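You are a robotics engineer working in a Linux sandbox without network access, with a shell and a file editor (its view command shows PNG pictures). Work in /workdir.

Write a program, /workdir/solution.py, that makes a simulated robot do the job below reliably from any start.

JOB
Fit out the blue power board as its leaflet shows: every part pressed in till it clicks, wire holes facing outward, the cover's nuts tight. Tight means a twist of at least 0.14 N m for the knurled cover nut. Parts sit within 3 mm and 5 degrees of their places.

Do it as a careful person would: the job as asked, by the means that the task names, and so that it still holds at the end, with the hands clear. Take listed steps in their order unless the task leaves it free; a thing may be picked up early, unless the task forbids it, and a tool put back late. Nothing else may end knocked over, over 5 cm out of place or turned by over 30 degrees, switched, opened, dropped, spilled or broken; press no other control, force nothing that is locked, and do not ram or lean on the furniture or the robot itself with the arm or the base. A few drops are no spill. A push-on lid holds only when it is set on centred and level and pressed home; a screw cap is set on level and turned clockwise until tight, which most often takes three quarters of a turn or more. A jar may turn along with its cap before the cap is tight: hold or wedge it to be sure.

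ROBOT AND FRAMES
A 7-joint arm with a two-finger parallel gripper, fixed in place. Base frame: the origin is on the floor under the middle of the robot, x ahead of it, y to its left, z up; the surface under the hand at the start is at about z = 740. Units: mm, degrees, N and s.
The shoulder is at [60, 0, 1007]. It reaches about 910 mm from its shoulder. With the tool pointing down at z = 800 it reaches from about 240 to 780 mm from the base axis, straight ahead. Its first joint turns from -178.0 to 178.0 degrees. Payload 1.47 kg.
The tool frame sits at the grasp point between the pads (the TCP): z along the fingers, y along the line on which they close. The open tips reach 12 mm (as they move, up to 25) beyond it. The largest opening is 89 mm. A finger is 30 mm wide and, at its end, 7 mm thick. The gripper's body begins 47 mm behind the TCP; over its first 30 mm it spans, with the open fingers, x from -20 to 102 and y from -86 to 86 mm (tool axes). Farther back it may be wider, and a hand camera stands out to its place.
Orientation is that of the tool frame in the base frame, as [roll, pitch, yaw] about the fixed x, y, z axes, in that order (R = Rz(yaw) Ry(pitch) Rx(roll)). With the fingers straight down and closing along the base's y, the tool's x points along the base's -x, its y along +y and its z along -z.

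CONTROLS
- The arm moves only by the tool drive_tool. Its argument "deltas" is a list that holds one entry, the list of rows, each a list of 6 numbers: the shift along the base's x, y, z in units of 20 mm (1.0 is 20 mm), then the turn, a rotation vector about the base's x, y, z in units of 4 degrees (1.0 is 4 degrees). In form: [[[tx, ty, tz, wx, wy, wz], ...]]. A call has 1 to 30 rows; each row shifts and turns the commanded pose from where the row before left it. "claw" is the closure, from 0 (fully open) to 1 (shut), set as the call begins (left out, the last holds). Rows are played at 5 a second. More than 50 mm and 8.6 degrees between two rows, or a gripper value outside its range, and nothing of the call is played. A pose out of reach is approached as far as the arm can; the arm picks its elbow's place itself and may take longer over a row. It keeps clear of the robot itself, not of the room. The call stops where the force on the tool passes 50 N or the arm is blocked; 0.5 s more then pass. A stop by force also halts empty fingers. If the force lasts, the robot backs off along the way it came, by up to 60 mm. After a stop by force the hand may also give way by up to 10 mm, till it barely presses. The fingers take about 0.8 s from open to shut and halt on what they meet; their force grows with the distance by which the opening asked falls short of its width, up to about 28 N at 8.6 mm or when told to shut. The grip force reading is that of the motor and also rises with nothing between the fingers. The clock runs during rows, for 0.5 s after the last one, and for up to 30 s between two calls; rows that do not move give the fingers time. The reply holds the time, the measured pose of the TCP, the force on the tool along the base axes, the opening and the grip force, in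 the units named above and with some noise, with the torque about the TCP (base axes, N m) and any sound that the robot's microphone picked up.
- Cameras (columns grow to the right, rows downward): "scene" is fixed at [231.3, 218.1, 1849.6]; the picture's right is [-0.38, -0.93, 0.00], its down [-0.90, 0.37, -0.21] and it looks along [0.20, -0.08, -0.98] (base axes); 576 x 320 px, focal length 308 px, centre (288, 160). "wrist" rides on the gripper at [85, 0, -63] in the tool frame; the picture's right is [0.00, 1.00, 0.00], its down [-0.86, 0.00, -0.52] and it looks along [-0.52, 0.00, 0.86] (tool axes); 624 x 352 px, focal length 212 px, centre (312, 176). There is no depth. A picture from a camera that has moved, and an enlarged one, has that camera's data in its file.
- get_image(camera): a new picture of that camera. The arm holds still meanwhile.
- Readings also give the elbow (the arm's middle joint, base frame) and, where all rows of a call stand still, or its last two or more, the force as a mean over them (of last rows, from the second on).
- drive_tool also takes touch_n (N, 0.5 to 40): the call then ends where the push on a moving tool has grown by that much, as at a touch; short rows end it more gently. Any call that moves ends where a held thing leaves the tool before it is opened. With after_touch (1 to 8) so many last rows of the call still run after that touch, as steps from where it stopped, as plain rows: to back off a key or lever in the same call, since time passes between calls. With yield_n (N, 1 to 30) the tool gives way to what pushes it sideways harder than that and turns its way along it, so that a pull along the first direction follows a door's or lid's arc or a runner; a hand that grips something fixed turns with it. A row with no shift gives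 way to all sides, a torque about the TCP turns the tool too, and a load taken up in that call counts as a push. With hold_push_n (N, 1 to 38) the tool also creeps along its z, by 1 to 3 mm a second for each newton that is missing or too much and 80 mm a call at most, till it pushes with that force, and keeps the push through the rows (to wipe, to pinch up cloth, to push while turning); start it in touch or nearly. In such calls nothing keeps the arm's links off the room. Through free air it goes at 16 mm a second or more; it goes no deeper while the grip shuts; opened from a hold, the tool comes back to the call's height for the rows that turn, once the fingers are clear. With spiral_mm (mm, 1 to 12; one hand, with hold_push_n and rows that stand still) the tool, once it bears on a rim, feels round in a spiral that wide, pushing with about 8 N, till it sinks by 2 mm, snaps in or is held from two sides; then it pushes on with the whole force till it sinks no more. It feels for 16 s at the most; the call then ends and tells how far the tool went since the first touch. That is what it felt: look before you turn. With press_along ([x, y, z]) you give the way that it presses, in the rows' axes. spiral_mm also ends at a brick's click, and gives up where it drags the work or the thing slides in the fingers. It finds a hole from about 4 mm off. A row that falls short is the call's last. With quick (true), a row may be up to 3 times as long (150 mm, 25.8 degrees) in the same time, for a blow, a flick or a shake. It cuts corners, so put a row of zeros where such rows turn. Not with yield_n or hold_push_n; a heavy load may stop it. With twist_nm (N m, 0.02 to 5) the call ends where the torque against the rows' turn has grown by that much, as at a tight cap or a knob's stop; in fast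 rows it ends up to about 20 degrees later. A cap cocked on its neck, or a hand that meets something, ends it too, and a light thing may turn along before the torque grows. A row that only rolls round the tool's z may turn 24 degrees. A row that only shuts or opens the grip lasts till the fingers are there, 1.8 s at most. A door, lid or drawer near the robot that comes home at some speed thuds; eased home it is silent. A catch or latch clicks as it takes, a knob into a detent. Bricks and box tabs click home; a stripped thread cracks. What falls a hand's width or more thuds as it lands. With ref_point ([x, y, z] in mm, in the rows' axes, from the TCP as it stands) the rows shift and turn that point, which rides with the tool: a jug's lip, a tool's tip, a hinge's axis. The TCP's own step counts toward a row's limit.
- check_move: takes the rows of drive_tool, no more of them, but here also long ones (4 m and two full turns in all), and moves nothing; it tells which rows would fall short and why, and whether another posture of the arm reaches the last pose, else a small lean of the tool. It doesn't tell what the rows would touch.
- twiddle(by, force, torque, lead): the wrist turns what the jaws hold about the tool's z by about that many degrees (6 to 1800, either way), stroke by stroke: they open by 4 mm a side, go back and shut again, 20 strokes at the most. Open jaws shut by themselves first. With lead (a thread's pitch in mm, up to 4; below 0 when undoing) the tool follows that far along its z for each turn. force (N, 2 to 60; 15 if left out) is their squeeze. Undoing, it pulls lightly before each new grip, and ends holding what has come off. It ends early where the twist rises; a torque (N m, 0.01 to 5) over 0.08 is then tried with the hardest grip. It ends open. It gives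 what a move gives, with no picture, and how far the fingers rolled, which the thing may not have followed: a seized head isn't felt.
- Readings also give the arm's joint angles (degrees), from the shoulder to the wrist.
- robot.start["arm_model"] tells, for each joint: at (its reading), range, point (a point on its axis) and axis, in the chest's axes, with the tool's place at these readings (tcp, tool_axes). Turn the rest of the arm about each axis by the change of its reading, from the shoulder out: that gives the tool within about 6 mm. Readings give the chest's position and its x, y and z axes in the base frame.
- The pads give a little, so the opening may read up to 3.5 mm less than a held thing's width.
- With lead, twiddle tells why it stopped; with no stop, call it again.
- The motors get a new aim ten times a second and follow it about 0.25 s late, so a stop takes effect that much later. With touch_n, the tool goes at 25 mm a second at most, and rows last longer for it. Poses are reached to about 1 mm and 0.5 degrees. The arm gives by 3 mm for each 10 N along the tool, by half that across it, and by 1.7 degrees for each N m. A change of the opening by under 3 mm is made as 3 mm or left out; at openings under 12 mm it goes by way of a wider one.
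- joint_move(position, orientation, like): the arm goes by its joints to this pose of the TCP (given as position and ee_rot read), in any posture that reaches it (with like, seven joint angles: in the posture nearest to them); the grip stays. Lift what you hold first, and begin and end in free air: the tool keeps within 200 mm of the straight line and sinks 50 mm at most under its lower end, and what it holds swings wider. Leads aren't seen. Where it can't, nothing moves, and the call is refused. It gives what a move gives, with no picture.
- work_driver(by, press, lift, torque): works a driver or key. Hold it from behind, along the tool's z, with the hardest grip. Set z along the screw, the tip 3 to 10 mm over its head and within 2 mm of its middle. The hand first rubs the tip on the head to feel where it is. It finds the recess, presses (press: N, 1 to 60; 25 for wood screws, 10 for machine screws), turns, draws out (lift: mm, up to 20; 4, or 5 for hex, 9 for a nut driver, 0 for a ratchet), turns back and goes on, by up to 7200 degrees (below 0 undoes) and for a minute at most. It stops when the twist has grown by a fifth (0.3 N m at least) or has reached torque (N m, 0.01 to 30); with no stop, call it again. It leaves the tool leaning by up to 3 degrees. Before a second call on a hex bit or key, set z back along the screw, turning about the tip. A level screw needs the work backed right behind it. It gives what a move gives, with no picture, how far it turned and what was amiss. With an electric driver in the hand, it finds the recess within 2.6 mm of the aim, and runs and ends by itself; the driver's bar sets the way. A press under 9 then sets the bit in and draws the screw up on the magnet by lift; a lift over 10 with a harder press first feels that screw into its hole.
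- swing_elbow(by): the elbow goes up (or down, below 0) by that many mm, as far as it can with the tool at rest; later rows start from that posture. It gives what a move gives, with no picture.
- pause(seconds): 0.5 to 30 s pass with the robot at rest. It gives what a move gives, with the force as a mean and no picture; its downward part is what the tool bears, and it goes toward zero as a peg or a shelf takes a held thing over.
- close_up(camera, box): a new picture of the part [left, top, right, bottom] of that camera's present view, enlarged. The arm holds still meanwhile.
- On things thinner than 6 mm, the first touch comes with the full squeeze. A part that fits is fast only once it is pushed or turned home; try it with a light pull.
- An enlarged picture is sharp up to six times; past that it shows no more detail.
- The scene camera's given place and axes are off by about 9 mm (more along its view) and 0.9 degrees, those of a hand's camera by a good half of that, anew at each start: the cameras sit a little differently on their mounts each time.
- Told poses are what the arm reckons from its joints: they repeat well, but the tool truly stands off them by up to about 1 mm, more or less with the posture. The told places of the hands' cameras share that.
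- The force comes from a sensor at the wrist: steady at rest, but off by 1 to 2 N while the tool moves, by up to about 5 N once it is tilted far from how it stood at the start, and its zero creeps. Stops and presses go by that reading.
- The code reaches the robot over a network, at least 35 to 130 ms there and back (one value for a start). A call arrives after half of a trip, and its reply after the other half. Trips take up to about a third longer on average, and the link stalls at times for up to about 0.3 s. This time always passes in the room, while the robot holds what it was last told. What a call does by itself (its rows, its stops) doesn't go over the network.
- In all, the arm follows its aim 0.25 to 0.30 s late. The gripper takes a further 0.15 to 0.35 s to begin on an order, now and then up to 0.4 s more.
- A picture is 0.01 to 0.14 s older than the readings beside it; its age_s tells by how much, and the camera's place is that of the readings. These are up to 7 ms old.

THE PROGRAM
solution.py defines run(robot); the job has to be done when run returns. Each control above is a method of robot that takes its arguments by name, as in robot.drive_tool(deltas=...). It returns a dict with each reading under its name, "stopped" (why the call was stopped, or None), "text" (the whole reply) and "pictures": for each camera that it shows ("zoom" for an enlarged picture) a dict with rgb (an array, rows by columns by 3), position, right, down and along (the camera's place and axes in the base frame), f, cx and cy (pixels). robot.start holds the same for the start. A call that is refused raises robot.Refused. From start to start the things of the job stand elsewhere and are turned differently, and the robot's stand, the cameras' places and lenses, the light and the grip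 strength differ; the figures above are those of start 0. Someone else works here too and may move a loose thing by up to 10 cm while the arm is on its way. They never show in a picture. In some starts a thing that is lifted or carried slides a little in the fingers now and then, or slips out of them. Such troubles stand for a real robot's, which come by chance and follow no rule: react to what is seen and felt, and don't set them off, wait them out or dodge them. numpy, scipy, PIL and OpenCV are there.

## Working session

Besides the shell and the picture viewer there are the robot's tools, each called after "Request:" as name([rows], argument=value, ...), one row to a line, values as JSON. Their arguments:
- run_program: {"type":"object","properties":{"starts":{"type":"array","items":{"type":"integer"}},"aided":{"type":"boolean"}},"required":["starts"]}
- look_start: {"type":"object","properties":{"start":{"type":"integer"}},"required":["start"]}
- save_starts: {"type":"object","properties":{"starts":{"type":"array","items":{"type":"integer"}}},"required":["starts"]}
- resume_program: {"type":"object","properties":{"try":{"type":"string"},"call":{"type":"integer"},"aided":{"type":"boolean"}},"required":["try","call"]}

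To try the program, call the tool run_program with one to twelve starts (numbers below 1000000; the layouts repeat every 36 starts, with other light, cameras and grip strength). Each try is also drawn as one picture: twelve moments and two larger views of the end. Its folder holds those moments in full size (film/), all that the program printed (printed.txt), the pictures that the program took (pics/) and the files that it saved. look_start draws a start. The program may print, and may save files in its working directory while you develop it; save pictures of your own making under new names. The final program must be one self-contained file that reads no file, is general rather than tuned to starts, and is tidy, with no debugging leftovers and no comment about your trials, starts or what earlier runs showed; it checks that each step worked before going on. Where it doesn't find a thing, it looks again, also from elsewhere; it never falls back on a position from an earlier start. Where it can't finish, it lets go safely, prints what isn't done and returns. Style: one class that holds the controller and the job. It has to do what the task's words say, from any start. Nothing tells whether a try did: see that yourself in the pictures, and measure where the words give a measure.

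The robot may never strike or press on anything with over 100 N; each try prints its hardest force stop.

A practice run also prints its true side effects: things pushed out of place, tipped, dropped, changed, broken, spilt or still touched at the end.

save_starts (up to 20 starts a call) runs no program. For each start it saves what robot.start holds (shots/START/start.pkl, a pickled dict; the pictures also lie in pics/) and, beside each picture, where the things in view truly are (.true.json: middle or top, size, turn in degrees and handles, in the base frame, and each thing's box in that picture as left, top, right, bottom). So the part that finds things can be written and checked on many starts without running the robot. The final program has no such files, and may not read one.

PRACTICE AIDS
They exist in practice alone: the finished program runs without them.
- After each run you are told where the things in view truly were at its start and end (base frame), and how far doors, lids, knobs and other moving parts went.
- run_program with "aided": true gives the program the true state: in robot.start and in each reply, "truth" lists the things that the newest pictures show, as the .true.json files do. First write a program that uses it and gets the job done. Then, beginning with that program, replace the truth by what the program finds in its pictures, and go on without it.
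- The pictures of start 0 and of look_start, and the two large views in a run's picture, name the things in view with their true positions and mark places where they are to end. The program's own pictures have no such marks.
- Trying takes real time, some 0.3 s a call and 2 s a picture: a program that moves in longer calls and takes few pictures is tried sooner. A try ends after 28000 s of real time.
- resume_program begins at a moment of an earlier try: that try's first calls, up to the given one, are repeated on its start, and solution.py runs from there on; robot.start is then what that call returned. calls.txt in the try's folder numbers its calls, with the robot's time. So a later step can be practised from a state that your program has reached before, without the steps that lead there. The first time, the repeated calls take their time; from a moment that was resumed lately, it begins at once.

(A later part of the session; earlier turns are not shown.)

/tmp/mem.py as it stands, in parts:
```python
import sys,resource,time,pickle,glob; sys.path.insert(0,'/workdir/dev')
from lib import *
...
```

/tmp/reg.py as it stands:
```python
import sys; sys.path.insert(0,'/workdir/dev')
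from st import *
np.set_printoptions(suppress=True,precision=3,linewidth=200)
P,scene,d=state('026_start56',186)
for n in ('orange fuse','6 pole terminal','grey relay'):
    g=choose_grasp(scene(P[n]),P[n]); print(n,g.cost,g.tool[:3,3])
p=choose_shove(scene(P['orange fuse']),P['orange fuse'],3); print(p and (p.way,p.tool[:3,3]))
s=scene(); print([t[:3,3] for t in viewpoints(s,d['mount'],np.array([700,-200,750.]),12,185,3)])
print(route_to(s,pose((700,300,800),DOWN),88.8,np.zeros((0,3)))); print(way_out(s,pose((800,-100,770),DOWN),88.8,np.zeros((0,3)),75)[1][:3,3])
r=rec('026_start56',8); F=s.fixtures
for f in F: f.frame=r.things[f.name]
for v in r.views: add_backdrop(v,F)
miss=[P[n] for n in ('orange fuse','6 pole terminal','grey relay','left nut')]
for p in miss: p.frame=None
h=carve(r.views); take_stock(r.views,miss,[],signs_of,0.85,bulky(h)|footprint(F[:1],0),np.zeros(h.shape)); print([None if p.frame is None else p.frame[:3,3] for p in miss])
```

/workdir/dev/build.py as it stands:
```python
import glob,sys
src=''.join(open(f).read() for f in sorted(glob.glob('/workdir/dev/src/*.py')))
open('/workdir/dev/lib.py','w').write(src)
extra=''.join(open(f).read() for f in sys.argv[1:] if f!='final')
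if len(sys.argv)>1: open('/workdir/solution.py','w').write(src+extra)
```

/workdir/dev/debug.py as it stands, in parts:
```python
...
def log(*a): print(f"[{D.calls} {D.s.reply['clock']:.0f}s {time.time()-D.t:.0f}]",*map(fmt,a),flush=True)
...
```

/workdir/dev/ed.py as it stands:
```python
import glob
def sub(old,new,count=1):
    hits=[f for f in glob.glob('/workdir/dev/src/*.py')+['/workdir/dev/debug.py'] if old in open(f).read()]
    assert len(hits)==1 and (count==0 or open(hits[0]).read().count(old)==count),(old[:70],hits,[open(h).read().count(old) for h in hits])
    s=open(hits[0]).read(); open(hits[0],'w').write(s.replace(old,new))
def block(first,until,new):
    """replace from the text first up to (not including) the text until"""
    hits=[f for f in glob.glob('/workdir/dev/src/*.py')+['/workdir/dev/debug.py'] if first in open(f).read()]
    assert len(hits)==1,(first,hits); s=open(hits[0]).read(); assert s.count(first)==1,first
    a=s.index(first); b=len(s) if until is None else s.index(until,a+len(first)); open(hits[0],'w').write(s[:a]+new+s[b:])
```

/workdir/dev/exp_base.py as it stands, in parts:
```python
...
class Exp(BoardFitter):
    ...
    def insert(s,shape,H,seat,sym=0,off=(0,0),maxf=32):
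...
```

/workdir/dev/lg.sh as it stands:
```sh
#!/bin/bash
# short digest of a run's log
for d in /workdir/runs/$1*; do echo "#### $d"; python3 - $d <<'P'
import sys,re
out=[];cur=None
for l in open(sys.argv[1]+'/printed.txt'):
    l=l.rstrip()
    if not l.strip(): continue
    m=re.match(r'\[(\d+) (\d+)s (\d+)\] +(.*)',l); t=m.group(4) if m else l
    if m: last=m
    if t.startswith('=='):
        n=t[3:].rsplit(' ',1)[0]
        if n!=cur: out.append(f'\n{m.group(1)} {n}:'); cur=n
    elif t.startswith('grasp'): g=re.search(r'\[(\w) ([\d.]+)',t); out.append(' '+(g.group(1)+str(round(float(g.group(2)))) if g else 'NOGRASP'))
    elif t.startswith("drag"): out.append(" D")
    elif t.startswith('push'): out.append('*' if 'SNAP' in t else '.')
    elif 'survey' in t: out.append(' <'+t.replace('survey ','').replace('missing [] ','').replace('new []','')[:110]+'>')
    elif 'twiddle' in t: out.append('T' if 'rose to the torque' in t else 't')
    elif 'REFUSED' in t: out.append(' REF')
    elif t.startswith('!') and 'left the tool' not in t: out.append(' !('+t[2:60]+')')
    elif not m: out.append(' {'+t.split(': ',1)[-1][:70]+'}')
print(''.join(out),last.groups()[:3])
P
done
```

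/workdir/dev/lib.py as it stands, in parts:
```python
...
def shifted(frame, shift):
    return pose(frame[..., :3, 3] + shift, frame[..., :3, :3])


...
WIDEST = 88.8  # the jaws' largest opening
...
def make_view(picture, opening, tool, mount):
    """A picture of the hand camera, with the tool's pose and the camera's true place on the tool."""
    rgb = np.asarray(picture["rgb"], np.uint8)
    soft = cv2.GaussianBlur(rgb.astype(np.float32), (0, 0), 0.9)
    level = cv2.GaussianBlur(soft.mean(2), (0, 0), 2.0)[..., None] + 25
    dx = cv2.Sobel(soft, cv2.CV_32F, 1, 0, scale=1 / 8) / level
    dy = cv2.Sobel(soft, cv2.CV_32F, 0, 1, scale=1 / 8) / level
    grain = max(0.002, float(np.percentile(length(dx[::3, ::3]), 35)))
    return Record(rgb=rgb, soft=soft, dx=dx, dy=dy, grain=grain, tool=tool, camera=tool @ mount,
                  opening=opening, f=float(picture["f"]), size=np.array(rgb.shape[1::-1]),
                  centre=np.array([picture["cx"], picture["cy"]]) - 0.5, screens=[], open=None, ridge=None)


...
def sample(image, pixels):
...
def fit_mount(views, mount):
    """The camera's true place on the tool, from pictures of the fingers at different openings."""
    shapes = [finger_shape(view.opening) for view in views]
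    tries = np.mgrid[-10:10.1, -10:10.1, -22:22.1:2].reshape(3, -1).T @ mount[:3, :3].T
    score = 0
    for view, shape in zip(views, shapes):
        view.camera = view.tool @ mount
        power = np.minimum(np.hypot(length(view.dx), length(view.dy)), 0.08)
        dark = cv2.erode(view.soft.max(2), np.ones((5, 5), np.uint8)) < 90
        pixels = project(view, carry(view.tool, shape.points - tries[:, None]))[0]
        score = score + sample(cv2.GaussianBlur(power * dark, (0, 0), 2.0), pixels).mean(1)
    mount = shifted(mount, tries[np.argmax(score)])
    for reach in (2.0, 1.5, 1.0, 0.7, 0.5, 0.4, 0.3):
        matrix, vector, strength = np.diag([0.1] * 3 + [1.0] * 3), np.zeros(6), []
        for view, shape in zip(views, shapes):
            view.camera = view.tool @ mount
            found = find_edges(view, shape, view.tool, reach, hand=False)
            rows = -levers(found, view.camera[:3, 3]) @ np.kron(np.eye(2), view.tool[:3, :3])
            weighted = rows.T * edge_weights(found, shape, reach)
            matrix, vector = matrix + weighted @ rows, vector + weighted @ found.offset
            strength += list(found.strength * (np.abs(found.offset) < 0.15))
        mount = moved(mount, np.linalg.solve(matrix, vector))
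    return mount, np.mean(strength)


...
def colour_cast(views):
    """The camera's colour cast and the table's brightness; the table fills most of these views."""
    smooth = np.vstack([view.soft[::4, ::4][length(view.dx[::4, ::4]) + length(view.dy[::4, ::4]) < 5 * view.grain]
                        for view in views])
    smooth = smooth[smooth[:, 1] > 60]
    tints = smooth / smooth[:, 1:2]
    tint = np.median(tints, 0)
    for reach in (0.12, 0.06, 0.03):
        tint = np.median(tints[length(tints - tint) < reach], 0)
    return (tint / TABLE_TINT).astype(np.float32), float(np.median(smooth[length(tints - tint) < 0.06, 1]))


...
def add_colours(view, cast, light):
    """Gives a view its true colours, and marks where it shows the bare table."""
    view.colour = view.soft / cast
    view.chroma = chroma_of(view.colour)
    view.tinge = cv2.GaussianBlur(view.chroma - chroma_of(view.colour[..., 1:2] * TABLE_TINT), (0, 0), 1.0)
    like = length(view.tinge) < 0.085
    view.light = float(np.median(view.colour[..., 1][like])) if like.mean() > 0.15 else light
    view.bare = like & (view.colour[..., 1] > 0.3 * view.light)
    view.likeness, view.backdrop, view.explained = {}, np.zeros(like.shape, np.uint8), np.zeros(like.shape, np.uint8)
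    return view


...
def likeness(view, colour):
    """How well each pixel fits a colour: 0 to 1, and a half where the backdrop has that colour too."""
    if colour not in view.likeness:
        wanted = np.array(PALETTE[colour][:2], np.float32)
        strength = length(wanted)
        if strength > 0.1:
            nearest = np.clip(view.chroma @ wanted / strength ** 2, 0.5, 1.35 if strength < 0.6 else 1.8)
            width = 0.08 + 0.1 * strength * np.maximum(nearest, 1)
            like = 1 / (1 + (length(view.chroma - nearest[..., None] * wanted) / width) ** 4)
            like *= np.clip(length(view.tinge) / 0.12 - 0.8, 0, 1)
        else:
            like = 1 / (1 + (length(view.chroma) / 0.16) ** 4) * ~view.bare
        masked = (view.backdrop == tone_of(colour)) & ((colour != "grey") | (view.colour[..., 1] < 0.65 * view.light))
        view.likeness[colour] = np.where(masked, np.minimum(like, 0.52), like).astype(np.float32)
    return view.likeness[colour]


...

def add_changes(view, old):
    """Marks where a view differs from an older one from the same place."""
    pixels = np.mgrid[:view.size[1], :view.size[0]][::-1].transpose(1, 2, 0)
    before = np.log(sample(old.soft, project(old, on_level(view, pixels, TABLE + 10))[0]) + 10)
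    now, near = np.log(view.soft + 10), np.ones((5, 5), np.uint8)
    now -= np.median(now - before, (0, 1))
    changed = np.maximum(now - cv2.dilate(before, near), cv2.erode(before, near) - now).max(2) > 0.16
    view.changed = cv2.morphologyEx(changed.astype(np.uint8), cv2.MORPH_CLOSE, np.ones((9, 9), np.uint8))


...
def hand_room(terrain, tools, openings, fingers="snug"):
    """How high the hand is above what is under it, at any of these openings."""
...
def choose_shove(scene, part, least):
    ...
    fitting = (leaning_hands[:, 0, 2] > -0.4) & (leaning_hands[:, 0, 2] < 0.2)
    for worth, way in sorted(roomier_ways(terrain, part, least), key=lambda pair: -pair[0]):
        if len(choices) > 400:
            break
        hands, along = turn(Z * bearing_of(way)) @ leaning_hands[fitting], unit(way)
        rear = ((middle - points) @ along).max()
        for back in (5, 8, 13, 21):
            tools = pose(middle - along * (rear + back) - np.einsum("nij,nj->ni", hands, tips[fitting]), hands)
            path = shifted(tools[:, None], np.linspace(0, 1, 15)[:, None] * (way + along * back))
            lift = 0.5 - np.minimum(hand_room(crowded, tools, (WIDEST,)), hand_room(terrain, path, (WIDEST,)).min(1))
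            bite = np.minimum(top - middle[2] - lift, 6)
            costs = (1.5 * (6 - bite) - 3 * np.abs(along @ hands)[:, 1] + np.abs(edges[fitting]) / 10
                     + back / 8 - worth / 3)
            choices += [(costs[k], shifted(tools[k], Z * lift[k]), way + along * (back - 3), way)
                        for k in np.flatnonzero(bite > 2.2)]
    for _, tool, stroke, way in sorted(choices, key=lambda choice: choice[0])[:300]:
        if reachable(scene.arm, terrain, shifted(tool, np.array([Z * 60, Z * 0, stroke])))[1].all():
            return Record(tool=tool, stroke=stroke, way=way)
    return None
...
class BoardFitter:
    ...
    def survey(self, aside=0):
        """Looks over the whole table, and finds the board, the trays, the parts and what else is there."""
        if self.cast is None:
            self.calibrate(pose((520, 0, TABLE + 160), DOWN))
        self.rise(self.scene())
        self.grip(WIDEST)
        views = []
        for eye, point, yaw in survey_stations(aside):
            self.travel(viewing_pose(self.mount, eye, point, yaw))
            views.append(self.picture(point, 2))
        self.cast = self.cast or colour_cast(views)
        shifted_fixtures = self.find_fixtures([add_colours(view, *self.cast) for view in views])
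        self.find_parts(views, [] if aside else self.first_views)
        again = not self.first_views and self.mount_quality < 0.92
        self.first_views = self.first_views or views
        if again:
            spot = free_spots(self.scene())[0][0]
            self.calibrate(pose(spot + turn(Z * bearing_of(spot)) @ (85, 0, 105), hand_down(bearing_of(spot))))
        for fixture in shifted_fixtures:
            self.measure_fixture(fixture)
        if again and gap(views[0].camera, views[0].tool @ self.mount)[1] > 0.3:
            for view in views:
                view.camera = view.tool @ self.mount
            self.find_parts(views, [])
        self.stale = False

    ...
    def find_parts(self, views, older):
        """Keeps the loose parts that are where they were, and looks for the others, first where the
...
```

```bash
cd /workdir/dev; export OMP_NUM_THREADS=1 OPENBLAS_NUM_THREADS=1; python3 build.py; python3 /tmp/mem.py 028_start121 > /tmp/m0.txt 2>&1 &
sleep 5; cd /workdir/dev; cp -r src src_028
cat > /tmp/e.py <<'E'
import sys; sys.path.insert(0,'/workdir/dev')
from ed import *
sub("return Record(rgb=rgb, soft=soft, dx=dx,","return Record(rgb=rgb, colour=soft, dx=dx,")
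sub("cv2.erode(view.soft.max(2),","cv2.erode(view.colour.max(2),")
sub("view.soft[::4, ::4][length","view.colour[::4, ::4][length")
sub("    view.colour = view.soft / cast\n","    view.colour /= cast\n")
sub("""        view.likeness[colour] = np.where(masked""","""        view.likeness = dict(list(view.likeness.items())[-1:])  # only the last two colours are kept
        view.likeness[colour] = np.where(masked""")
sub("""def add_changes(view, old):""",'''def keepsake(view):
    """As much of a view as it takes to tell later what has changed."""
    return Record(colour=view.colour.astype(np.float16), camera=view.camera, f=view.f, centre=view.centre)


def add_changes(view, old):''')
sub("sample(old.soft, project","sample(old.colour.astype(np.float32), project")
sub("np.log(view.soft + 10), np.ones","np.log(view.colour + 10), np.ones")
sub("""        self.first_views = self.first_views or views
""","")
sub("""            self.find_parts(views, [])
        self.stale = False""","""            self.find_parts(views, [])
        self.first_views, self.stale = self.first_views or [keepsake(view) for view in views], False""")
E
python3 /tmp/e.py; python3 build.py; python3 /tmp/mem.py 028_start121 > /tmp/m1.txt 2>&1; wait; cat /tmp/m0.txt /tmp/m1.txt
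```

```text
import         anon 44 file 48 peak 92 cpu 0.5
views          anon 225 file 52 peak 278 cpu 0.8
cast           anon 225 file 53 peak 286 cpu 0.8
fixtures       anon 397 file 56 peak 489 cpu 12.5
parts          anon 617 file 57 peak 743 cpu 55.0
[('purple f', [648, -300, 749]), ('orange f', [657, -178, 749]), ('brown fu', [711, -228, 742]), ('red fuse', [389, -7, 745]), ('blue fus', [691, -132, 742]), ('yellow f', [711, -116, 744]), ('cover', [673, 12, 740]), ('left nut', [653, -368, 741]), ('right nu', [714, -286, 744]), ('black re', [718, 158, 753]), ('grey rel', [365, 230, 753]), ('yellow r', [567, 339, 754]), ('teal rel', [360, 115, 754]), ('buzzer', [440, 102, 746]), ('module', [823, 230, 751]), ('6 pole t', [384, -133, 748]), ('2 pole t', [434, -349, 746]), ('4 pole t', [492, -351, 751]), ('3 pole t', [738, -11, 746]), ('5 pole t', [334, -186, 748])] 1.2171802e+07
del            anon 615 file 57 peak 674 cpu 55.0
grasp          anon 615 file 57 peak 672 cpu 58.1
shove          anon 615 file 57 peak 897 cpu 59.8
place          anon 615 file 57 peak 672 cpu 60.4
grasp          anon 616 file 57 peak 673 cpu 63.9
shove          anon 616 file 57 peak 897 cpu 65.5
place          anon 616 file 57 peak 673 cpu 66.1
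grasp          anon 616 file 57 peak 716 cpu 86.5
shove          anon 616 file 57 peak 897 cpu 89.8
place          anon 616 file 57 peak 673 cpu 89.9
grasp          anon 616 file 57 peak 673 cpu 90.6
shove          anon 616 file 57 peak 897 cpu 101.3
place          anon 616 file 57 peak 673 cpu 101.4
grasp          anon 616 file 57 peak 673 cpu 104.2
shove          anon 616 file 57 peak 898 cpu 105.8
place          anon 616 file 57 peak 673 cpu 105.9
import         anon 44 file 48 peak 92 cpu 0.5
views          anon 225 file 52 peak 278 cpu 1.0
cast           anon 225 file 53 peak 286 cpu 1.0
fixtures       anon 356 file 56 peak 439 cpu 13.1
parts          anon 437 file 57 peak 542 cpu 58.4
[('purple f', [648, -300, 749]), ('orange f', [657, -178, 749]), ('brown fu', [711, -228, 742]), ('red fuse', [389, -7, 745]), ('blue fus', [691, -132, 742]), ('yellow f', [711, -116, 744]), ('cover', [673, 12, 740]), ('left nut', [653, -368, 741]), ('right nu', [714, -286, 744]), ('black re', [718, 158, 753]), ('grey rel', [365, 230, 753]), ('yellow r', [567, 339, 754]), ('teal rel', [360, 115, 754]), ('buzzer', [440, 102, 746]), ('module', [823, 230, 751]), ('6 pole t', [384, -133, 748]), ('2 pole t', [434, -349, 746]), ('4 pole t', [492, -351, 751]), ('3 pole t', [738, -11, 746]), ('5 pole t', [334, -186, 748])] 1.2171802e+07
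del            anon 434 file 57 peak 494 cpu 58.4
grasp          anon 434 file 57 peak 491 cpu 61.5
shove          anon 434 file 57 peak 716 cpu 63.2
place          anon 434 file 57 peak 492 cpu 63.8
grasp          anon 435 file 57 peak 492 cpu 67.3
shove          anon 435 file 57 peak 717 cpu 68.8
place          anon 435 file 57 peak 492 cpu 69.4
grasp          anon 450 file 57 peak 550 cpu 90.1
shove          anon 450 file 57 peak 731 cpu 93.6
place          anon 450 file 57 peak 507 cpu 93.7
grasp          anon 450 file 57 peak 507 cpu 94.4
shove          anon 450 file 57 peak 731 cpu 105.5
place          anon 450 file 57 peak 507 cpu 105.6
grasp          anon 450 file 57 peak 507 cpu 108.7
shove          anon 450 file 57 peak 731 cpu 110.6
place          anon 450 file 57 peak 507 cpu 110.7
```

```bash
cd /workdir/dev; export OMP_NUM_THREADS=1 OPENBLAS_NUM_THREADS=1; python3 /tmp/reg.py > /tmp/r0.txt 2>&1
cat > /tmp/e.py <<'E'
import sys; sys.path.insert(0,'/workdir/dev')
from ed import *
sub("""        self.first_views, self.stale = self.first_views or [keepsake(view) for view in views], False""",
"""        if not aside and not self.first_views:
            self.first_views = [keepsake(view) for view in views]
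        self.stale = False""")
sub("""            path = shifted(tools[:, None], np.linspace(0, 1, 15)[:, None] * (way + along * back))
            lift = 0.5 - np.minimum(hand_room(crowded, tools, (WIDEST,)), hand_room(terrain, path, (WIDEST,)).min(1))
""","""            rooms = [hand_room(terrain, shifted(tools, share * (way + along * back)), (WIDEST,))
                     for share in np.linspace(0, 1, 15)]
            lift = 0.5 - np.min(rooms + [hand_room(crowded, tools, (WIDEST,))], 0)
""")
E
python3 /tmp/e.py; python3 build.py; python3 /tmp/reg.py > /tmp/r1.txt 2>&1 & python3 /tmp/mem.py 028_start121 2>&1 | cut -c1-100; wait; diff /tmp/r0.txt /tmp/r1.txt && echo same; cat /tmp/r1.txt | cut -c1-200; cat st.py tools.py
```

```text
import         anon 44 file 48 peak 92 cpu 0.6
views          anon 225 file 52 peak 278 cpu 1.0
cast           anon 225 file 53 peak 286 cpu 1.0
fixtures       anon 350 file 56 peak 440 cpu 14.2
parts          anon 444 file 57 peak 552 cpu 61.3
[('purple f', [648, -300, 749]), ('orange f', [657, -178, 749]), ('brown fu', [711, -228, 742]), ('r
del            anon 442 file 57 peak 501 cpu 61.3
grasp          anon 442 file 57 peak 499 cpu 64.5
shove          anon 442 file 57 peak 499 cpu 65.7
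place          anon 442 file 57 peak 499 cpu 66.3
grasp          anon 443 file 57 peak 500 cpu 70.2
shove          anon 443 file 57 peak 500 cpu 71.4
place          anon 443 file 57 peak 500 cpu 72.1
grasp          anon 472 file 57 peak 572 cpu 93.0
shove          anon 472 file 57 peak 529 cpu 95.7
place          anon 472 file 57 peak 529 cpu 95.8
grasp          anon 472 file 57 peak 529 cpu 96.6
shove          anon 472 file 57 peak 529 cpu 105.8
place          anon 472 file 57 peak 529 cpu 105.9
grasp          anon 472 file 57 peak 529 cpu 108.8
shove          anon 472 file 57 peak 529 cpu 110.0
place          anon 472 file 57 peak 529 cpu 110.1
same
orange fuse 37.69945255740831 [ 732.982 -164.452  768.174]
6 pole terminal 6.195650898728751 [ 734.628 -295.172  767.52 ]
grey relay 7.969613566956782 [697.133  58.527 776.807]
None
[array([ 679.582, -202.897,  847.037]), array([685.704, -93.581, 814.267]), array([ 642.864, -131.111,  828.138])]
[array([15.176, 30.553,  0.   , 89.766,  0.004, 64.361, 12.562]), array([25.121, 61.937,  0.001, 49.314,  0.007, 68.723, 25.125])]
[664.849 -63.473 827.109]
[array([ 693.429, -197.82 ,  746.727]), array([ 761.648, -311.198,  746.657]), array([360.174, 256.626, 762.312]), array([ 735.23 , -205.814,  740.019])]
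from tools import *
def state(run,call):
    d=pickle.load(open(glob.glob(f'/workdir/runs/{run}*/s{call:04d}.pkl')[0],'rb')); P={p.name:p for s in job_parts() for p in s}
    F=[Record(name=n,shape=sh,frame=d['frames'][n],colour=None) for n,sh in (("board", BOARD), ("small tray", SMALL_TRAY), ("relay tray", RELAY_TRAY))]
    for p in P.values(): p.frame=d['frames'][p.name]; p.fitted=p.name in d['fitted']
    arm=arm_record({**pickle.load(open('/workdir/shots/0/start.pkl','rb')),**{k:v for k,v in d['start'].items() if k!='pictures'}})
    def scene(*ab): return Record(arm=arm,joints=np.array([0,0,0,120,0,60,0.]),fixtures=F,terrain=make_terrain([t for t in F+list(P.values()) if t.frame is not None and not any(t is a for a in ab)],d['foreign'].astype(np.float32)))
    return P,scene,d
import sys,pickle,glob,os,time; sys.path.insert(0,'/workdir/dev')
from lib import *
np.set_printoptions(suppress=True,precision=2,linewidth=170)
def draw(view,shape,frame,img=None,color=(255,0,255),up=1,gain=1.6,hand=True):
    if img is None:
        img=(255*(view.rgb/255.)**(1/gain)).astype(np.uint8); img=cv2.resize(img,None,fx=up,fy=up,interpolation=cv2.INTER_CUBIC)
    idx,p,c=seen_edges(shape,carry(inverse(frame),view.camera[:3,3])); P=carry(frame,p); g=in_sight(view,P,hand=hand)
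    T=shape.tangent[idx]@frame[:3,:3].T*shape.span[idx,None]*.22
    for a,b in zip(project(view,(P-T)[g])[0],project(view,(P+T)[g])[0]):
        cv2.line(img,tuple((((a+.5)*up-.5)*16).astype(int).tolist()),tuple((((b+.5)*up-.5)*16).astype(int).tolist()),color,1,cv2.LINE_AA,4)
    return img
def grid(imgs,out,cols=3,scale=1,labels=None):
    h=max(i.shape[0] for i in imgs); w=max(i.shape[1] for i in imgs)
    M=np.zeros((h*((len(imgs)+cols-1)//cols),w*cols,3),np.uint8)
    for k,i in enumerate(imgs):
        i=np.ascontiguousarray(i)
        if labels: cv2.putText(i,str(labels[k]),(3,14),cv2.FONT_HERSHEY_SIMPLEX,.45,(255,255,0),1,cv2.LINE_AA)
        M[k//cols*h:k//cols*h+i.shape[0],k%cols*w:k%cols*w+i.shape[1]]=i
    if scale!=1: M=cv2.resize(M,None,fx=scale,fy=scale,interpolation=cv2.INTER_AREA)
    cv2.imwrite(out,M[...,::-1])
def fitdims(groups,builder,P,free,reaches=(3,2,1.5,1,.7,.5,.4,.4),mount=None,fitmount=False,slack=.5,spread=(9,9,9,9,9,9),hand=True):
    """groups: list of dict(views,frame,arg); P dict of params (updated)"""
    for reach in reaches:
        nv=sum(len(g['views']) for g in groups); n0=len(free)+6; n=n0+6*len(groups)+3*nv
        H=np.zeros((n,n)); b=np.zeros(n); k=n0+6*len(groups); tot=[]
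        H[np.arange(len(free)),np.arange(len(free))]+=1/1.**2
        H[len(free):n0,len(free):n0]+=np.eye(6)*(.01 if fitmount else 1e9)
        for gi,g in enumerate(groups):
            sh=builder(P,*g.get('arg',())); g.setdefault('drift',np.zeros((len(g['views']),3))); g.setdefault('f0',g['frame'])
            D=[]
            for f in free:
                s2=builder({**P,f:P[f]+1e-4},*g.get('arg',())); D.append((s2.points+unit(s2.n1+s2.n2)*s2.fillet[:,None]-sh.points-unit(sh.n1+sh.n2)*sh.fillet[:,None])/1e-4 if len(s2.points)==len(sh.points) else 0*sh.points)
            D=np.array(D).reshape(len(free),len(sh.points),3)
            o=n0+6*gi; pr=1/np.square(np.array(g.get('spread',spread),float)); H[o:o+6,o:o+6]+=np.diag(pr)
            b[o:o+6]-=pr*np.r_[g['frame'][:3,3]-g['f0'][:3,3],turn_vector(g['frame'][:3,:3]@g['f0'][:3,:3].T)]
            for vi,v in enumerate(g['views']):
                if mount is not None: v.camera=v.tool@mount
                fd=find_edges(v,sh,shifted(g['frame'],g['drift'][vi]),reach,hand=hand)
                J=np.zeros((len(fd.index),n)); J[:,:len(free)]=np.einsum('fnk,nk->nf',D[:,fd.index],fd.across@g['frame'][:3,:3])
                J[:,len(free):n0]=-levers(fd,v.camera[:3,3])@np.kron(np.eye(2),v.tool[:3,:3])
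                J[:,o:o+6]=levers(fd,g['frame'][:3,3]); J[:,k:k+3]=fd.across
                w=edge_weights(fd,sh,reach); H+=(J.T*w)@J; b+=(J.T*w)@fd.offset
                sl=g.get('slack',slack); H[k:k+3,k:k+3]+=np.eye(3)/sl**2; b[k:k+3]-=g['drift'][vi]/sl**2; k+=3; tot+=list(fd.offset[fd.strength>.3])
        x=np.linalg.solve(H,b); k=n0+6*len(groups)
        for i,f in enumerate(free): P[f]+=x[i]
        if mount is not None: mount=moved(mount,x[len(free):n0])
        for gi,g in enumerate(groups):
            g['frame']=moved(g['frame'],x[n0+6*gi:n0+6*gi+6]); m=len(g['views']); g['drift']+=x[k:k+3*m].reshape(-1,3); k+=3*m
    print('med res',np.median(np.abs(tot)).round(3),{f:round(float(P[f]),2) for f in free})
    return mount
MOUNT = pose((85.49, 0, -63.24), np.c_[Y, (-0.8556, 0, -0.5177), (-0.5177, 0, 0.8556)])
def load(path,mount,opening=88.8):
    p=pickle.load(open(path,'rb'))['pic']; return make_view(p,opening,camera_pose(p)@inverse(MOUNT),mount)
def unpack(p):
    v=make_view(dict(rgb=cv2.imdecode(p['png'],1),f=p['f'],cx=p['centre'][0]+.5,cy=p['centre'][1]+.5),p['opening'],p['tool'],inverse(p['tool'])@p['camera']); return v
def survey(k):
    d=pickle.load(open(sorted(glob.glob(f'/workdir/runs/*_start{k}/survey.pkl'))[-1],'rb')); d['views']=[unpack(p) for p in d['views']]; d['calib']=[unpack(p) for p in d.get('calib',[])]; return Record(**d)
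def gam(i,g=1.6): return (255*(np.clip(i,0,255)/255.)**(1/g)).astype(np.uint8)
def rec(run,n):
    f=sorted(glob.glob(f'/workdir/runs/{run}*/x{n:03d}_*.pkl'))[0]; d=pickle.load(open(f,'rb')); V=[]
    for p in d['views']:
        v=make_view(dict(rgb=cv2.imdecode(p['png'],1)[...,::-1],f=p['f'],cx=p['centre'][0]+.5,cy=p['centre'][1]+.5),p['opening'],p['tool'],inverse(p['tool'])@p['camera'])
        V.append(add_colours(v,*d['cast']))
    d['views']=V; return Record(**d)
def crop(v,pt,r,size=200,img=None):
    px,dp=project(v,np.asarray(pt,float)); z=size/2/(r*v.f/dp); M=np.c_[np.eye(2)*z,size/2-z*px]
    return cv2.warpAffine(gam(v.rgb,1.3) if img is None else img,M,(size,size),flags=cv2.INTER_CUBIC)
```

```bash
cd /workdir/dev; df -h /workdir | tail -1; du -sh /workdir/runs; cat exp5.py; printf '\nCAP=8400\n' > exp5.py; python3 build.py debug.py exp5.py; python3 -c "import ast;ast.parse(open('/workdir/solution.py').read())"; cp -r src src_029
cat > /tmp/mon.sh <<'E'
while true; do echo "$(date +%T) $(free -m | awk 'NR==2{print $3}') $(ps -eo rss,cputimes,comm --sort=-rss | awk 'NR>1 && $1>150000{printf "%d/%d ", $1/1024,$2}')"; sleep 120; done
E
nohup bash /tmp/mon.sh > /tmp/mon.txt 2>&1 &
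echo started
```

```text
/dev/vda        252G  6.6G   75G   9% /
5.1G	/workdir/runs
CAP=5200
started
```

Request:
run_program(starts=[168,157,169,170,174,167])

```text
start 168: the program ran to its end; ended at 3266 s after 2024 calls; force stops 0; side effects: none; picture: runs/029_start168/film.png
truly, at the start (base frame, mm): blue power board middle [612.0, 123.0, 765.0], turned -92.0 degrees; clear fuse cover middle [723.0, 138.0, 747.0], turned -90.0 degrees; black relay middle [608.0, 458.0, 758.0], turned 91.0 degrees; grey relay middle [785.0, 452.0, 754.0], turned -136.0 degrees; yellow relay middle [641.0, 304.0, 760.0], turned -84.0 degrees; teal relay middle [452.0, 70.0, 754.0], turned -160.0 degrees; purple blade fuse middle [801.0, -217.0, 742.0], turned -84.0 degrees; orange blade fuse middle [750.0, 33.0, 742.0], turned 156.0 degrees; brown blade fuse middle [711.0, -236.0, 742.0], turned -125.0 degrees; red blade fuse middle [421.0, 108.0, 742.0], turned -83.0 degrees; blue blade fuse middle [748.0, -157.0, 746.0], turned -10.0 degrees; yellow blade fuse middle [417.0, -74.0, 742.0], turned -178.0 degrees; finned converter module middle [393.0, 303.0, 754.0], turned -160.0 degrees; round alarm buzzer middle [423.0, 241.0, 751.0], turned 153.0 degrees; six pole terminal middle [389.0, -169.0, 747.0], turned 174.0 degrees; two pole terminal middle [502.0, 3.0, 747.0], turned -140.0 degrees
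truly, at the end (base frame, mm): blue power board middle [612.0, 123.0, 765.0], turned -92.0 degrees; clear fuse cover middle [612.0, 150.0, 769.0], turned -92.0 degrees; black relay middle [662.0, 219.0, 770.0], turned -92.0 degrees; grey relay middle [660.0, 174.0, 770.0], turned -92.0 degrees; yellow relay middle [659.0, 128.0, 770.0], turned -92.0 degrees; teal relay middle [657.0, 82.0, 770.0], turned -92.0 degrees; purple blade fuse middle [615.0, 209.0, 761.0], turned 88.0 degrees; orange blade fuse middle [614.0, 185.0, 762.0], turned -92.0 degrees; brown blade fuse middle [613.0, 161.0, 761.0], turned -92.0 degrees; red blade fuse middle [612.0, 137.0, 761.0], turned -92.0 degrees; blue blade fuse middle [612.0, 113.0, 761.0], turned -92.0 degrees; yellow blade fuse middle [610.0, 89.0, 761.0], turned -92.0 degrees; finned converter module middle [651.0, 28.0, 766.0], turned -92.0 degrees; round alarm buzzer middle [600.0, 23.0, 762.0], turned -91.0 degrees; six pole terminal middle [565.0, 215.0, 761.0], turned -92.0 degrees; two pole terminal middle [563.0, 170.0, 761.0], turned -92.0 degrees
 1.1 [-0.4 0.8 2.9]
[2021 3262s 4095]   let go [559 34.5 757.7] tilt 23.3
The board is fitted out.

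start 157: the program ran to its end; ended at 3154 s after 1938 calls; force stops 0; side effects: none; picture: runs/029_start157/film.png
truly, at the start (base frame, mm): blue power board middle [548.0, -12.0, 765.0], turned -90.0 degrees; clear fuse cover middle [673.0, 11.0, 747.0], turned -76.0 degrees; black relay middle [715.0, 154.0, 754.0], turned 52.0 degrees; grey relay middle [373.0, 230.0, 754.0], turned 165.0 degrees; yellow relay middle [562.0, 338.0, 754.0], turned 16.0 degrees; teal relay middle [359.0, 109.0, 754.0], turned 72.0 degrees; purple blade fuse middle [649.0, -300.0, 748.0], turned -46.0 degrees; orange blade fuse middle [662.0, -179.0, 748.0], turned 160.0 degrees; brown blade fuse middle [715.0, -230.0, 742.0], turned 133.0 degrees; red blade fuse middle [390.0, -10.0, 742.0], turned 77.0 degrees; blue blade fuse middle [691.0, -133.0, 742.0], turned 12.0 degrees; yellow blade fuse middle [716.0, -117.0, 742.0], turned 138.0 degrees; finned converter module middle [832.0, 231.0, 754.0], turned -67.0 degrees; round alarm buzzer middle [441.0, 102.0, 751.0], turned -100.0 degrees; six pole terminal middle [384.0, -137.0, 747.0], turned -31.0 degrees; two pole terminal middle [435.0, -354.0, 747.0], turned 102.0 degrees
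truly, at the end (base frame, mm): blue power board middle [548.0, -12.0, 765.0], turned -90.0 degrees; clear fuse cover middle [547.0, 14.0, 769.0], turned -90.0 degrees; grey relay middle [595.0, 40.0, 770.0], turned -91.0 degrees; yellow relay middle [595.0, -6.0, 770.0], turned -90.0 degrees; teal relay middle [595.0, -52.0, 770.0], turned -90.0 degrees; purple blade fuse middle [548.0, 74.0, 761.0], turned 90.0 degrees; orange blade fuse middle [548.0, 50.0, 761.0], turned -90.0 degrees; brown blade fuse middle [547.0, 26.0, 762.0], turned -90.0 degrees; red blade fuse middle [548.0, 2.0, 761.0], turned -90.0 degrees; blue blade fuse middle [548.0, -22.0, 761.0], turned -90.0 degrees; yellow blade fuse middle [548.0, -46.0, 761.0], turned -90.0 degrees; finned converter module middle [590.0, -106.0, 766.0], turned -90.0 degrees; round alarm buzzer middle [540.0, -112.0, 762.0], turned 88.0 degrees; six pole terminal middle [498.0, 78.0, 761.0], turned -90.0 degrees; two pole terminal middle [498.0, 33.0, 761.0], turned -90.0 degrees; four pole terminal middle [498.0, -10.0, 761.0], turned -90.0 degrees
[-0.5 -0.1 1.4]
[1935 3150s 3931]   let go [497.3 -102.1 757.7] tilt 23.6
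The board is fitted out.

start 169: the program ran to its end; ended at 2871 s after 1759 calls; force stops 0; side effects: none; picture: runs/029_start169/film.png
truly, at the start (base frame, mm): blue power board middle [548.0, -12.0, 765.0], turned -90.0 degrees; clear fuse cover middle [671.0, 4.0, 747.0], turned -82.0 degrees; black relay middle [729.0, 192.0, 754.0], turned 172.0 degrees; grey relay middle [622.0, 277.0, 764.0], turned 135.0 degrees; yellow relay middle [404.0, 180.0, 754.0], turned -54.0 degrees; teal relay middle [476.0, 340.0, 754.0], turned -59.0 degrees; purple blade fuse middle [585.0, -188.0, 748.0], turned -57.0 degrees; orange blade fuse middle [698.0, -321.0, 745.0], turned 6.0 degrees; brown blade fuse middle [399.0, -76.0, 742.0], turned 68.0 degrees; red blade fuse middle [793.0, -288.0, 742.0], turned 47.0 degrees; blue blade fuse middle [484.0, -332.0, 748.0], turned 43.0 degrees; yellow blade fuse middle [542.0, -314.0, 758.0], turned 66.0 degrees; finned converter module middle [779.0, 259.0, 754.0], turned 97.0 degrees; round alarm buzzer middle [667.0, -140.0, 751.0], turned -160.0 degrees; six pole terminal middle [475.0, -185.0, 753.0], turned 28.0 degrees; two pole terminal middle [355.0, -170.0, 747.0], turned 56.0 degrees
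truly, at the end (base frame, mm): blue power board middle [548.0, -12.0, 765.0], turned -90.0 degrees; clear fuse cover middle [548.0, 14.0, 769.0], turned -90.0 degrees; black relay middle [594.0, 85.0, 770.0], turned -91.0 degrees; yellow relay middle [595.0, -6.0, 770.0], turned -90.0 degrees; teal relay middle [595.0, -52.0, 770.0], turned -90.0 degrees; orange blade fuse middle [548.0, 50.0, 761.0], turned 90.0 degrees; brown blade fuse middle [548.0, 26.0, 761.0], turned -90.0 degrees; red blade fuse middle [548.0, 2.0, 761.0], turned -90.0 degrees; blue blade fuse middle [548.0, -22.0, 761.0], turned -90.0 degrees; yellow blade fuse middle [548.0, -46.0, 761.0], turned -90.0 degrees; finned converter module middle [590.0, -106.0, 766.0], turned -90.0 degrees; round alarm buzzer middle [540.0, -112.0, 762.0], turned -88.0 degrees; six pole terminal middle [497.0, 77.0, 761.0], turned -89.0 degrees; two pole terminal middle [498.0, 32.0, 761.0], turned -90.0 degrees; four pole terminal middle [498.0, -11.0, 761.0], turned -90.0 degrees; three pole terminal middle [498.0, -55.0, 761.0], turned -90.0 degrees
.7 [1.4 -1.1 1.9]
[1756 2868s 3709]   let go [496.8 -102.8 757.4] tilt 23
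The board is fitted out.

start 170: the program ran to its end; ended at 6736 s after 1885 calls; force stops 17, the hardest at 58 N; side effects: none; picture: runs/029_start170/film.png
truly, at the start (base frame, mm): blue power board middle [598.0, 38.0, 765.0], turned -90.0 degrees; clear fuse cover middle [768.0, 48.0, 747.0], turned -89.0 degrees; black relay middle [502.0, 409.0, 754.0], turned 14.0 degrees; grey relay middle [660.0, 332.0, 758.0], turned -7.0 degrees; yellow relay middle [704.0, 270.0, 754.0], turned 145.0 degrees; teal relay middle [586.0, 306.0, 764.0], turned 133.0 degrees; purple blade fuse middle [622.0, -207.0, 748.0], turned -113.0 degrees; orange blade fuse middle [812.0, -228.0, 742.0], turned -23.0 degrees; brown blade fuse middle [477.0, -345.0, 742.0], turned 170.0 degrees; red blade fuse middle [781.0, -85.0, 742.0], turned 112.0 degrees; blue blade fuse middle [503.0, 76.0, 742.0], turned -84.0 degrees; yellow blade fuse middle [766.0, -291.0, 742.0], turned 54.0 degrees; finned converter module middle [594.0, 430.0, 754.0], turned 75.0 degrees; round alarm buzzer middle [585.0, 202.0, 756.0], turned 1.0 degrees; six pole terminal middle [709.0, -54.0, 747.0], turned 124.0 degrees; two pole terminal middle [844.0, -237.0, 747.0], turned -167.0 degrees
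truly, at the end (base frame, mm): blue power board middle [596.0, 39.0, 765.0], turned -90.0 degrees; clear fuse cover middle [596.0, 64.0, 769.0], turned -90.0 degrees; black relay middle [502.0, 409.0, 754.0], turned 14.0 degrees; grey relay middle [660.0, 332.0, 758.0], turned -7.0 degrees; yellow relay middle [704.0, 270.0, 754.0], turned 145.0 degrees; teal relay middle [586.0, 306.0, 764.0], turned 133.0 degrees; purple blade fuse middle [596.0, 125.0, 761.0], turned 90.0 degrees; orange blade fuse middle [597.0, 101.0, 761.0], turned -90.0 degrees; brown blade fuse middle [596.0, 77.0, 761.0], turned -90.0 degrees; red blade fuse middle [596.0, 53.0, 761.0], turned -90.0 degrees; blue blade fuse middle [596.0, 29.0, 761.0], turned -90.0 degrees; yellow blade fuse middle [596.0, 5.0, 761.0], turned -90.0 degrees; finned converter module middle [594.0, 430.0, 754.0], turned 75.0 degrees; round alarm buzzer middle [585.0, 202.0, 756.0], turned 1.0 degrees; six pole terminal middle [709.0, -54.0, 747.0], turned 124.0 degrees; two pole terminal middle [844.0, -237.0, 747.0], turned -167.0 degrees
uzzer, module, 6 pole terminal, 2 pole terminal, 4 pole terminal, 3 pole terminal, 5 pole terminal

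start 174: the program ran to its end; ended at 2878 s after 1784 calls; force stops 0; side effects: none; picture: runs/029_start174/film.png
truly, at the start (base frame, mm): blue power board middle [601.0, 151.0, 765.0], turned -90.0 degrees; clear fuse cover middle [749.0, 107.0, 747.0], turned -70.0 degrees; black relay middle [483.0, 273.0, 754.0], turned -90.0 degrees; grey relay middle [777.0, 260.0, 754.0], turned 156.0 degrees; yellow relay middle [679.0, 514.0, 754.0], turned -145.0 degrees; teal relay middle [567.0, 382.0, 760.0], turned 68.0 degrees; orange blade fuse middle [389.0, 91.0, 742.0], turned 6.0 degrees; brown blade fuse middle [666.0, -30.0, 748.0], turned 122.0 degrees; red blade fuse middle [422.0, 183.0, 742.0], turned 26.0 degrees; blue blade fuse middle [515.0, -176.0, 742.0], turned -8.0 degrees; yellow blade fuse middle [463.0, 79.0, 742.0], turned -60.0 degrees; finned converter module middle [428.0, 426.0, 754.0], turned -72.0 degrees; round alarm buzzer middle [467.0, 485.0, 751.0], turned 143.0 degrees; six pole terminal middle [818.0, -154.0, 747.0], turned 120.0 degrees; two pole terminal middle [448.0, -192.0, 747.0], turned -22.0 degrees; four pole terminal middle [401.0, -45.0, 747.0], turned -11.0 degrees
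truly, at the end (base frame, mm): blue power board middle [601.0, 151.0, 765.0], turned -90.0 degrees; clear fuse cover middle [601.0, 178.0, 769.0], turned -90.0 degrees; black relay middle [648.0, 249.0, 770.0], turned -90.0 degrees; yellow relay middle [648.0, 157.0, 770.0], turned -90.0 degrees; teal relay middle [648.0, 111.0, 770.0], turned -90.0 degrees; purple blade fuse middle [601.0, 237.0, 761.0], turned 90.0 degrees; orange blade fuse middle [601.0, 213.0, 761.0], turned -90.0 degrees; brown blade fuse middle [601.0, 189.0, 761.0], turned -90.0 degrees; red blade fuse middle [601.0, 165.0, 761.0], turned -90.0 degrees; blue blade fuse middle [601.0, 141.0, 761.0], turned -90.0 degrees; yellow blade fuse middle [601.0, 117.0, 761.0], turned -90.0 degrees; finned converter module middle [643.0, 57.0, 766.0], turned -90.0 degrees; round alarm buzzer middle [593.0, 51.0, 762.0], turned -91.0 degrees; six pole terminal middle [551.0, 241.0, 761.0], turned -90.0 degrees; two pole terminal middle [551.0, 196.0, 761.0], turned -90.0 degrees; four pole terminal middle [551.0, 153.0, 761.0], turned -90.0 degrees
.4 [2.3 -1.1 0.3]
[1781 2874s 3613]   let go [550.7 61.1 757.9] tilt 25.6
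The board is fitted out.

start 167: the program ran to its end; ended at 2998 s after 1779 calls; force stops 0; side effects: none; picture: runs/029_start167/film.png
truly, at the start (base frame, mm): blue power board middle [490.0, 139.0, 765.0], turned 167.0 degrees; clear fuse cover middle [696.0, 135.0, 747.0], turned -91.0 degrees; black relay middle [612.0, 310.0, 760.0], turned 65.0 degrees; grey relay middle [720.0, 371.0, 754.0], turned 41.0 degrees; yellow relay middle [518.0, 402.0, 760.0], turned 86.0 degrees; teal relay middle [290.0, 281.0, 754.0], turned -179.0 degrees; purple blade fuse middle [290.0, 79.0, 742.0], turned 123.0 degrees; orange blade fuse middle [328.0, -170.0, 742.0], turned 165.0 degrees; brown blade fuse middle [663.0, -66.0, 748.0], turned 138.0 degrees; red blade fuse middle [385.0, -115.0, 742.0], turned 126.0 degrees; blue blade fuse middle [800.0, -108.0, 742.0], turned 15.0 degrees; yellow blade fuse middle [638.0, 9.0, 742.0], turned 151.0 degrees; finned converter module middle [622.0, 401.0, 761.0], turned 156.0 degrees; round alarm buzzer middle [440.0, 431.0, 751.0], turned -84.0 degrees; six pole terminal middle [723.0, -11.0, 747.0], turned -63.0 degrees; two pole terminal middle [728.0, -115.0, 747.0], turned -154.0 degrees
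truly, at the end (base frame, mm): blue power board middle [489.0, 139.0, 765.0], turned 166.0 degrees; clear fuse cover middle [514.0, 133.0, 769.0], turned -13.0 degrees; black relay middle [574.0, 70.0, 770.0], turned 166.0 degrees; grey relay middle [529.0, 81.0, 770.0], turned 166.0 degrees; yellow relay middle [484.0, 92.0, 770.0], turned 167.0 degrees; teal relay middle [439.0, 102.0, 770.0], turned 166.0 degrees; purple blade fuse middle [573.0, 119.0, 761.0], turned -14.0 degrees; orange blade fuse middle [550.0, 124.0, 762.0], turned -14.0 degrees; brown blade fuse middle [526.0, 130.0, 761.0], turned -14.0 degrees; red blade fuse middle [503.0, 135.0, 762.0], turned -14.0 degrees; blue blade fuse middle [480.0, 141.0, 762.0], turned -14.0 degrees; yellow blade fuse middle [456.0, 147.0, 761.0], turned 166.0 degrees; finned converter module middle [388.0, 120.0, 766.0], turned 166.0 degrees; round alarm buzzer middle [394.0, 170.0, 762.0], turned 166.0 degrees; six pole terminal middle [589.0, 166.0, 761.0], turned 167.0 degrees; two pole terminal middle [545.0, 177.0, 761.0], turned 166.0 degrees
.1 [0.9 2.3 2.4]
[1776 2994s 3710]   let go [413.5 210.5 756.6] tilt 23.4
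The board is fitted out.
```

```bash
cd /workdir; bash dev/lg.sh 029 | cut -c1-900; awk 'NR%6==1' /tmp/mon.txt
```

```text
#### /workdir/runs/029_start157
 <x001 > <x002 new [[yellow fuse [715 -115 742]] [cover [676 12 740]] [right nut [657 -370 740]] [3 pole terminal [741 ->
76 purple fuse: L16 F6*
157 orange fuse: L11 F11.*
272 brown fuse: L11 F11*
367 red fuse: L11 {it doesn't look as it did} {it isn't where it was seen} <x037 new [[red fuse [380 -83 742]] [cover [676 12 740]]]> L11 F10.*
543 blue fuse: L11 F10.*
664 yellow fuse: L11 F7*
757 cover: F1.
800 left nut: F2.ttTT
862 right nut: F2.ttTT
931 black relay: F4 REF*
987 grey relay: F4*
1034 yellow relay: S7 F1..*
1146 teal relay: S6 F1..*
1262 buzzer: S5 F2 F2*
1382 module: S12 {the jaws didn't get it} S34 F1*
1506 6 pole terminal: F6*
1559 2 pole terminal: F4*
1605 4 pole terminal: L10 F6*
1697 3 pole terminal: L10 F6 {it slipped out of the fingers} <x181 new [[3 pole terminal [310 -355 753]]]> L13 F4*
1894 5 pole terminal: F6* {The board is fitted out.} ('1935', '3150', '3931')
#### /workdir/runs/029_start167
 <x001 >
77 yellow fuse: L11 F7*
166 blue fuse: L13 F10.*
298 red fuse: F11*
348 brown fuse: L15 F8.*
470 orange fuse: L11 F10.*
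591 purple fuse: F8*
643 cover: F1.
685 left nut: F2.ttTT
753 right nut: F2.ttTT
815 black relay: F4 REF*
870 grey relay: S7 F1*
964 yellow relay: S8 F1*
1051 teal relay: F3*
1102 buzzer: S5 F2......... {it doesn't go in} F2*
1361 module: F1*
1411 6 pole terminal: L10 F6*
1495 2 pole terminal: L10 F4*
1585 4 pole terminal: F8.*
1641 3 pole terminal: F6*
1686 5 pole terminal: L12 F6* {The board is fitted out.} ('1776', '2994', '3710')
#### /workdir/runs/029_start168
 <x001 >
71 purple fuse: L17 F6*
162 orange fuse: L11 F9.*
280 brown fuse: L11 F9.*
402 red fuse: L11 F9.*
528 blue fuse: L56 D L37 D L37 F9.*
716 yellow fuse: L11 F6*
810 cover: F1.
863 left nut: NOGRASP {the jaws can't get at it} S12 F2.ttTT
981 right nut: F2.ttTT
1048 black relay: L10 F4*
1152 grey relay: L10 F3*
1253 yellow relay: L10 F3*
1348 teal relay: S8 F1..*
1471 buzzer: S5 F2*
1550 module: F1*
1600 6 pole terminal: F6*
1653 2 pole terminal: L10 F4*
1740 4 pole terminal: F5*
1791 3 pole terminal: F9... {it has shifted in the fingers} F6*
1941 5 pole terminal: L11 F6* {The board is fitted out.} ('2021', '3262', '4095')
#### /workdir/runs/029_start169
 <x001 > <x002 new [[cover [673 3 740]]]>
77 purple fuse: L11 F6*
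171 orange fuse: F7. L12 {the jaws didn't get it} L12 F9.*
389 brown fuse: L11 F10.*
508 red fuse: L37 D F7*
579 blue fuse: F8*
632 yellow fuse: F1 {it has shifted in the fingers} F7*
718 cover: F1.
762 left nut: F2....ttTT
867 right nut: F5.ttTT
930 black relay: L10 F4.*
1036 grey relay: F1*
1090 yellow relay: F3*
1140 teal relay: S6 F1*
1226 buzzer: S5 F2*
1309 module: F3*
1361 6 pole terminal: L10 F6*
1451 2 pole terminal: F4*
1498 4 pole terminal: L10 F5*
1583 3 pole terminal: L10 F6*
1673 5 pole terminal: L10 F6* {The board is fitted out.} ('1756', '2868', '3709')
#### /workdir/runs/029_start170
 <x001 > <x002 new [[orange fuse [812 -228 743]] [red fuse [779 -82 741]] [yellow fuse [766 -288 741]] [cover [769 48 74>
78 purple fuse: L35 F6*
170 orange fuse: L12 F9 {it has shifted in the fingers} F9.*
344 brown fuse: L11 F9 {it doesn't look as it did} L13 F9 {it doesn't look as it did} L15 F9 {it doesn't look as it did} L17 F9..*
644 red fuse: L12 {the jaws didn't get it} L14 F10.*
788 blue fuse: L13 F9 {it doesn't look as it did} F9*
900 yellow fuse: L37 D L44 F6*
1013 cover: F1.
1059 left nut: F2.ttTT
1133 right nut: L11 L13 {it slipped out of the fingers} <x116 new [[right nut [346 -252 754]] [buzzer [583 202 754]]]> F2.ttttttttt {it isn't tight on the cover}t !(drive_tool [] stopped in row 1: the force on the tool pass)t !(drive_tool [] stopped in row 1: the force on the tool pass)t !(drive_tool [] stopped in row 1: the force on the tool pass)t !(drive_tool [] stopped in row 1: the force on the tool pass)t !(drive_tool [] stopped in row 1: the force on the tool pass)tt !(drive_tool [] stopped in row 1: the force on the tool pass)t !(drive_tool [] stopped in row 1: the force on the tool pass)t {it isn't tight on the cover}t !(drive_tool [] stopped in row 1: the force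 on the tool pass)t !(drive_tool [] stopped in row 1: the force on the tool pass)t !(drive_tool [] stopped in row 1: the force on the tool pass)tt !(drive_tool [] stopped in row 1: the force on the tool pass)t !(drive_too
#### /workdir/runs/029_start174
 <x001 >
71 purple fuse: L16 F6*
167 orange fuse: L11 F10.*
300 brown fuse: L13 F10.*
426 red fuse: L11 F9.*
549 blue fuse: L12 F10.*
667 yellow fuse: F7*
721 cover: F1.
767 left nut: F2.ttTT
837 right nut: F2.ttTT
904 black relay: F4*
962 grey relay: L10 F4*
1049 yellow relay: L10 F4.*
1156 teal relay: S8 F1*
1241 buzzer: S5 F3 REF*
1326 module: F1*
1381 6 pole terminal: L10 F6*
1471 2 pole terminal: L10 F4*
1557 4 pole terminal: F4*
1603 3 pole terminal: L10 F6*
1692 5 pole terminal: L10 F6* {The board is fitted out.} ('1781', '2874', '3613')
07:47:25 338 
07:59:26 3233 546/113 542/133 531/105 530/123 485/122 484/110 
08:11:26 3273 546/179 542/223 531/185 530/217 522/218 484/194 
08:23:26 3276 547/236 542/303 531/230 530/261 522/265 485/277 
08:35:26 3258 547/307 531/313 531/337 528/387 522/337 485/330 
08:47:27 3267 548/390 531/386 531/414 528/390 523/447 485/410 
08:59:27 841 528/393 
09:11:27 819 528/396 
09:23:28 815 528/398 
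09:35:28 813 528/401 
09:47:28 811 528/408 
09:59:28 812 528/409 
10:11:28 812 528/410 
```

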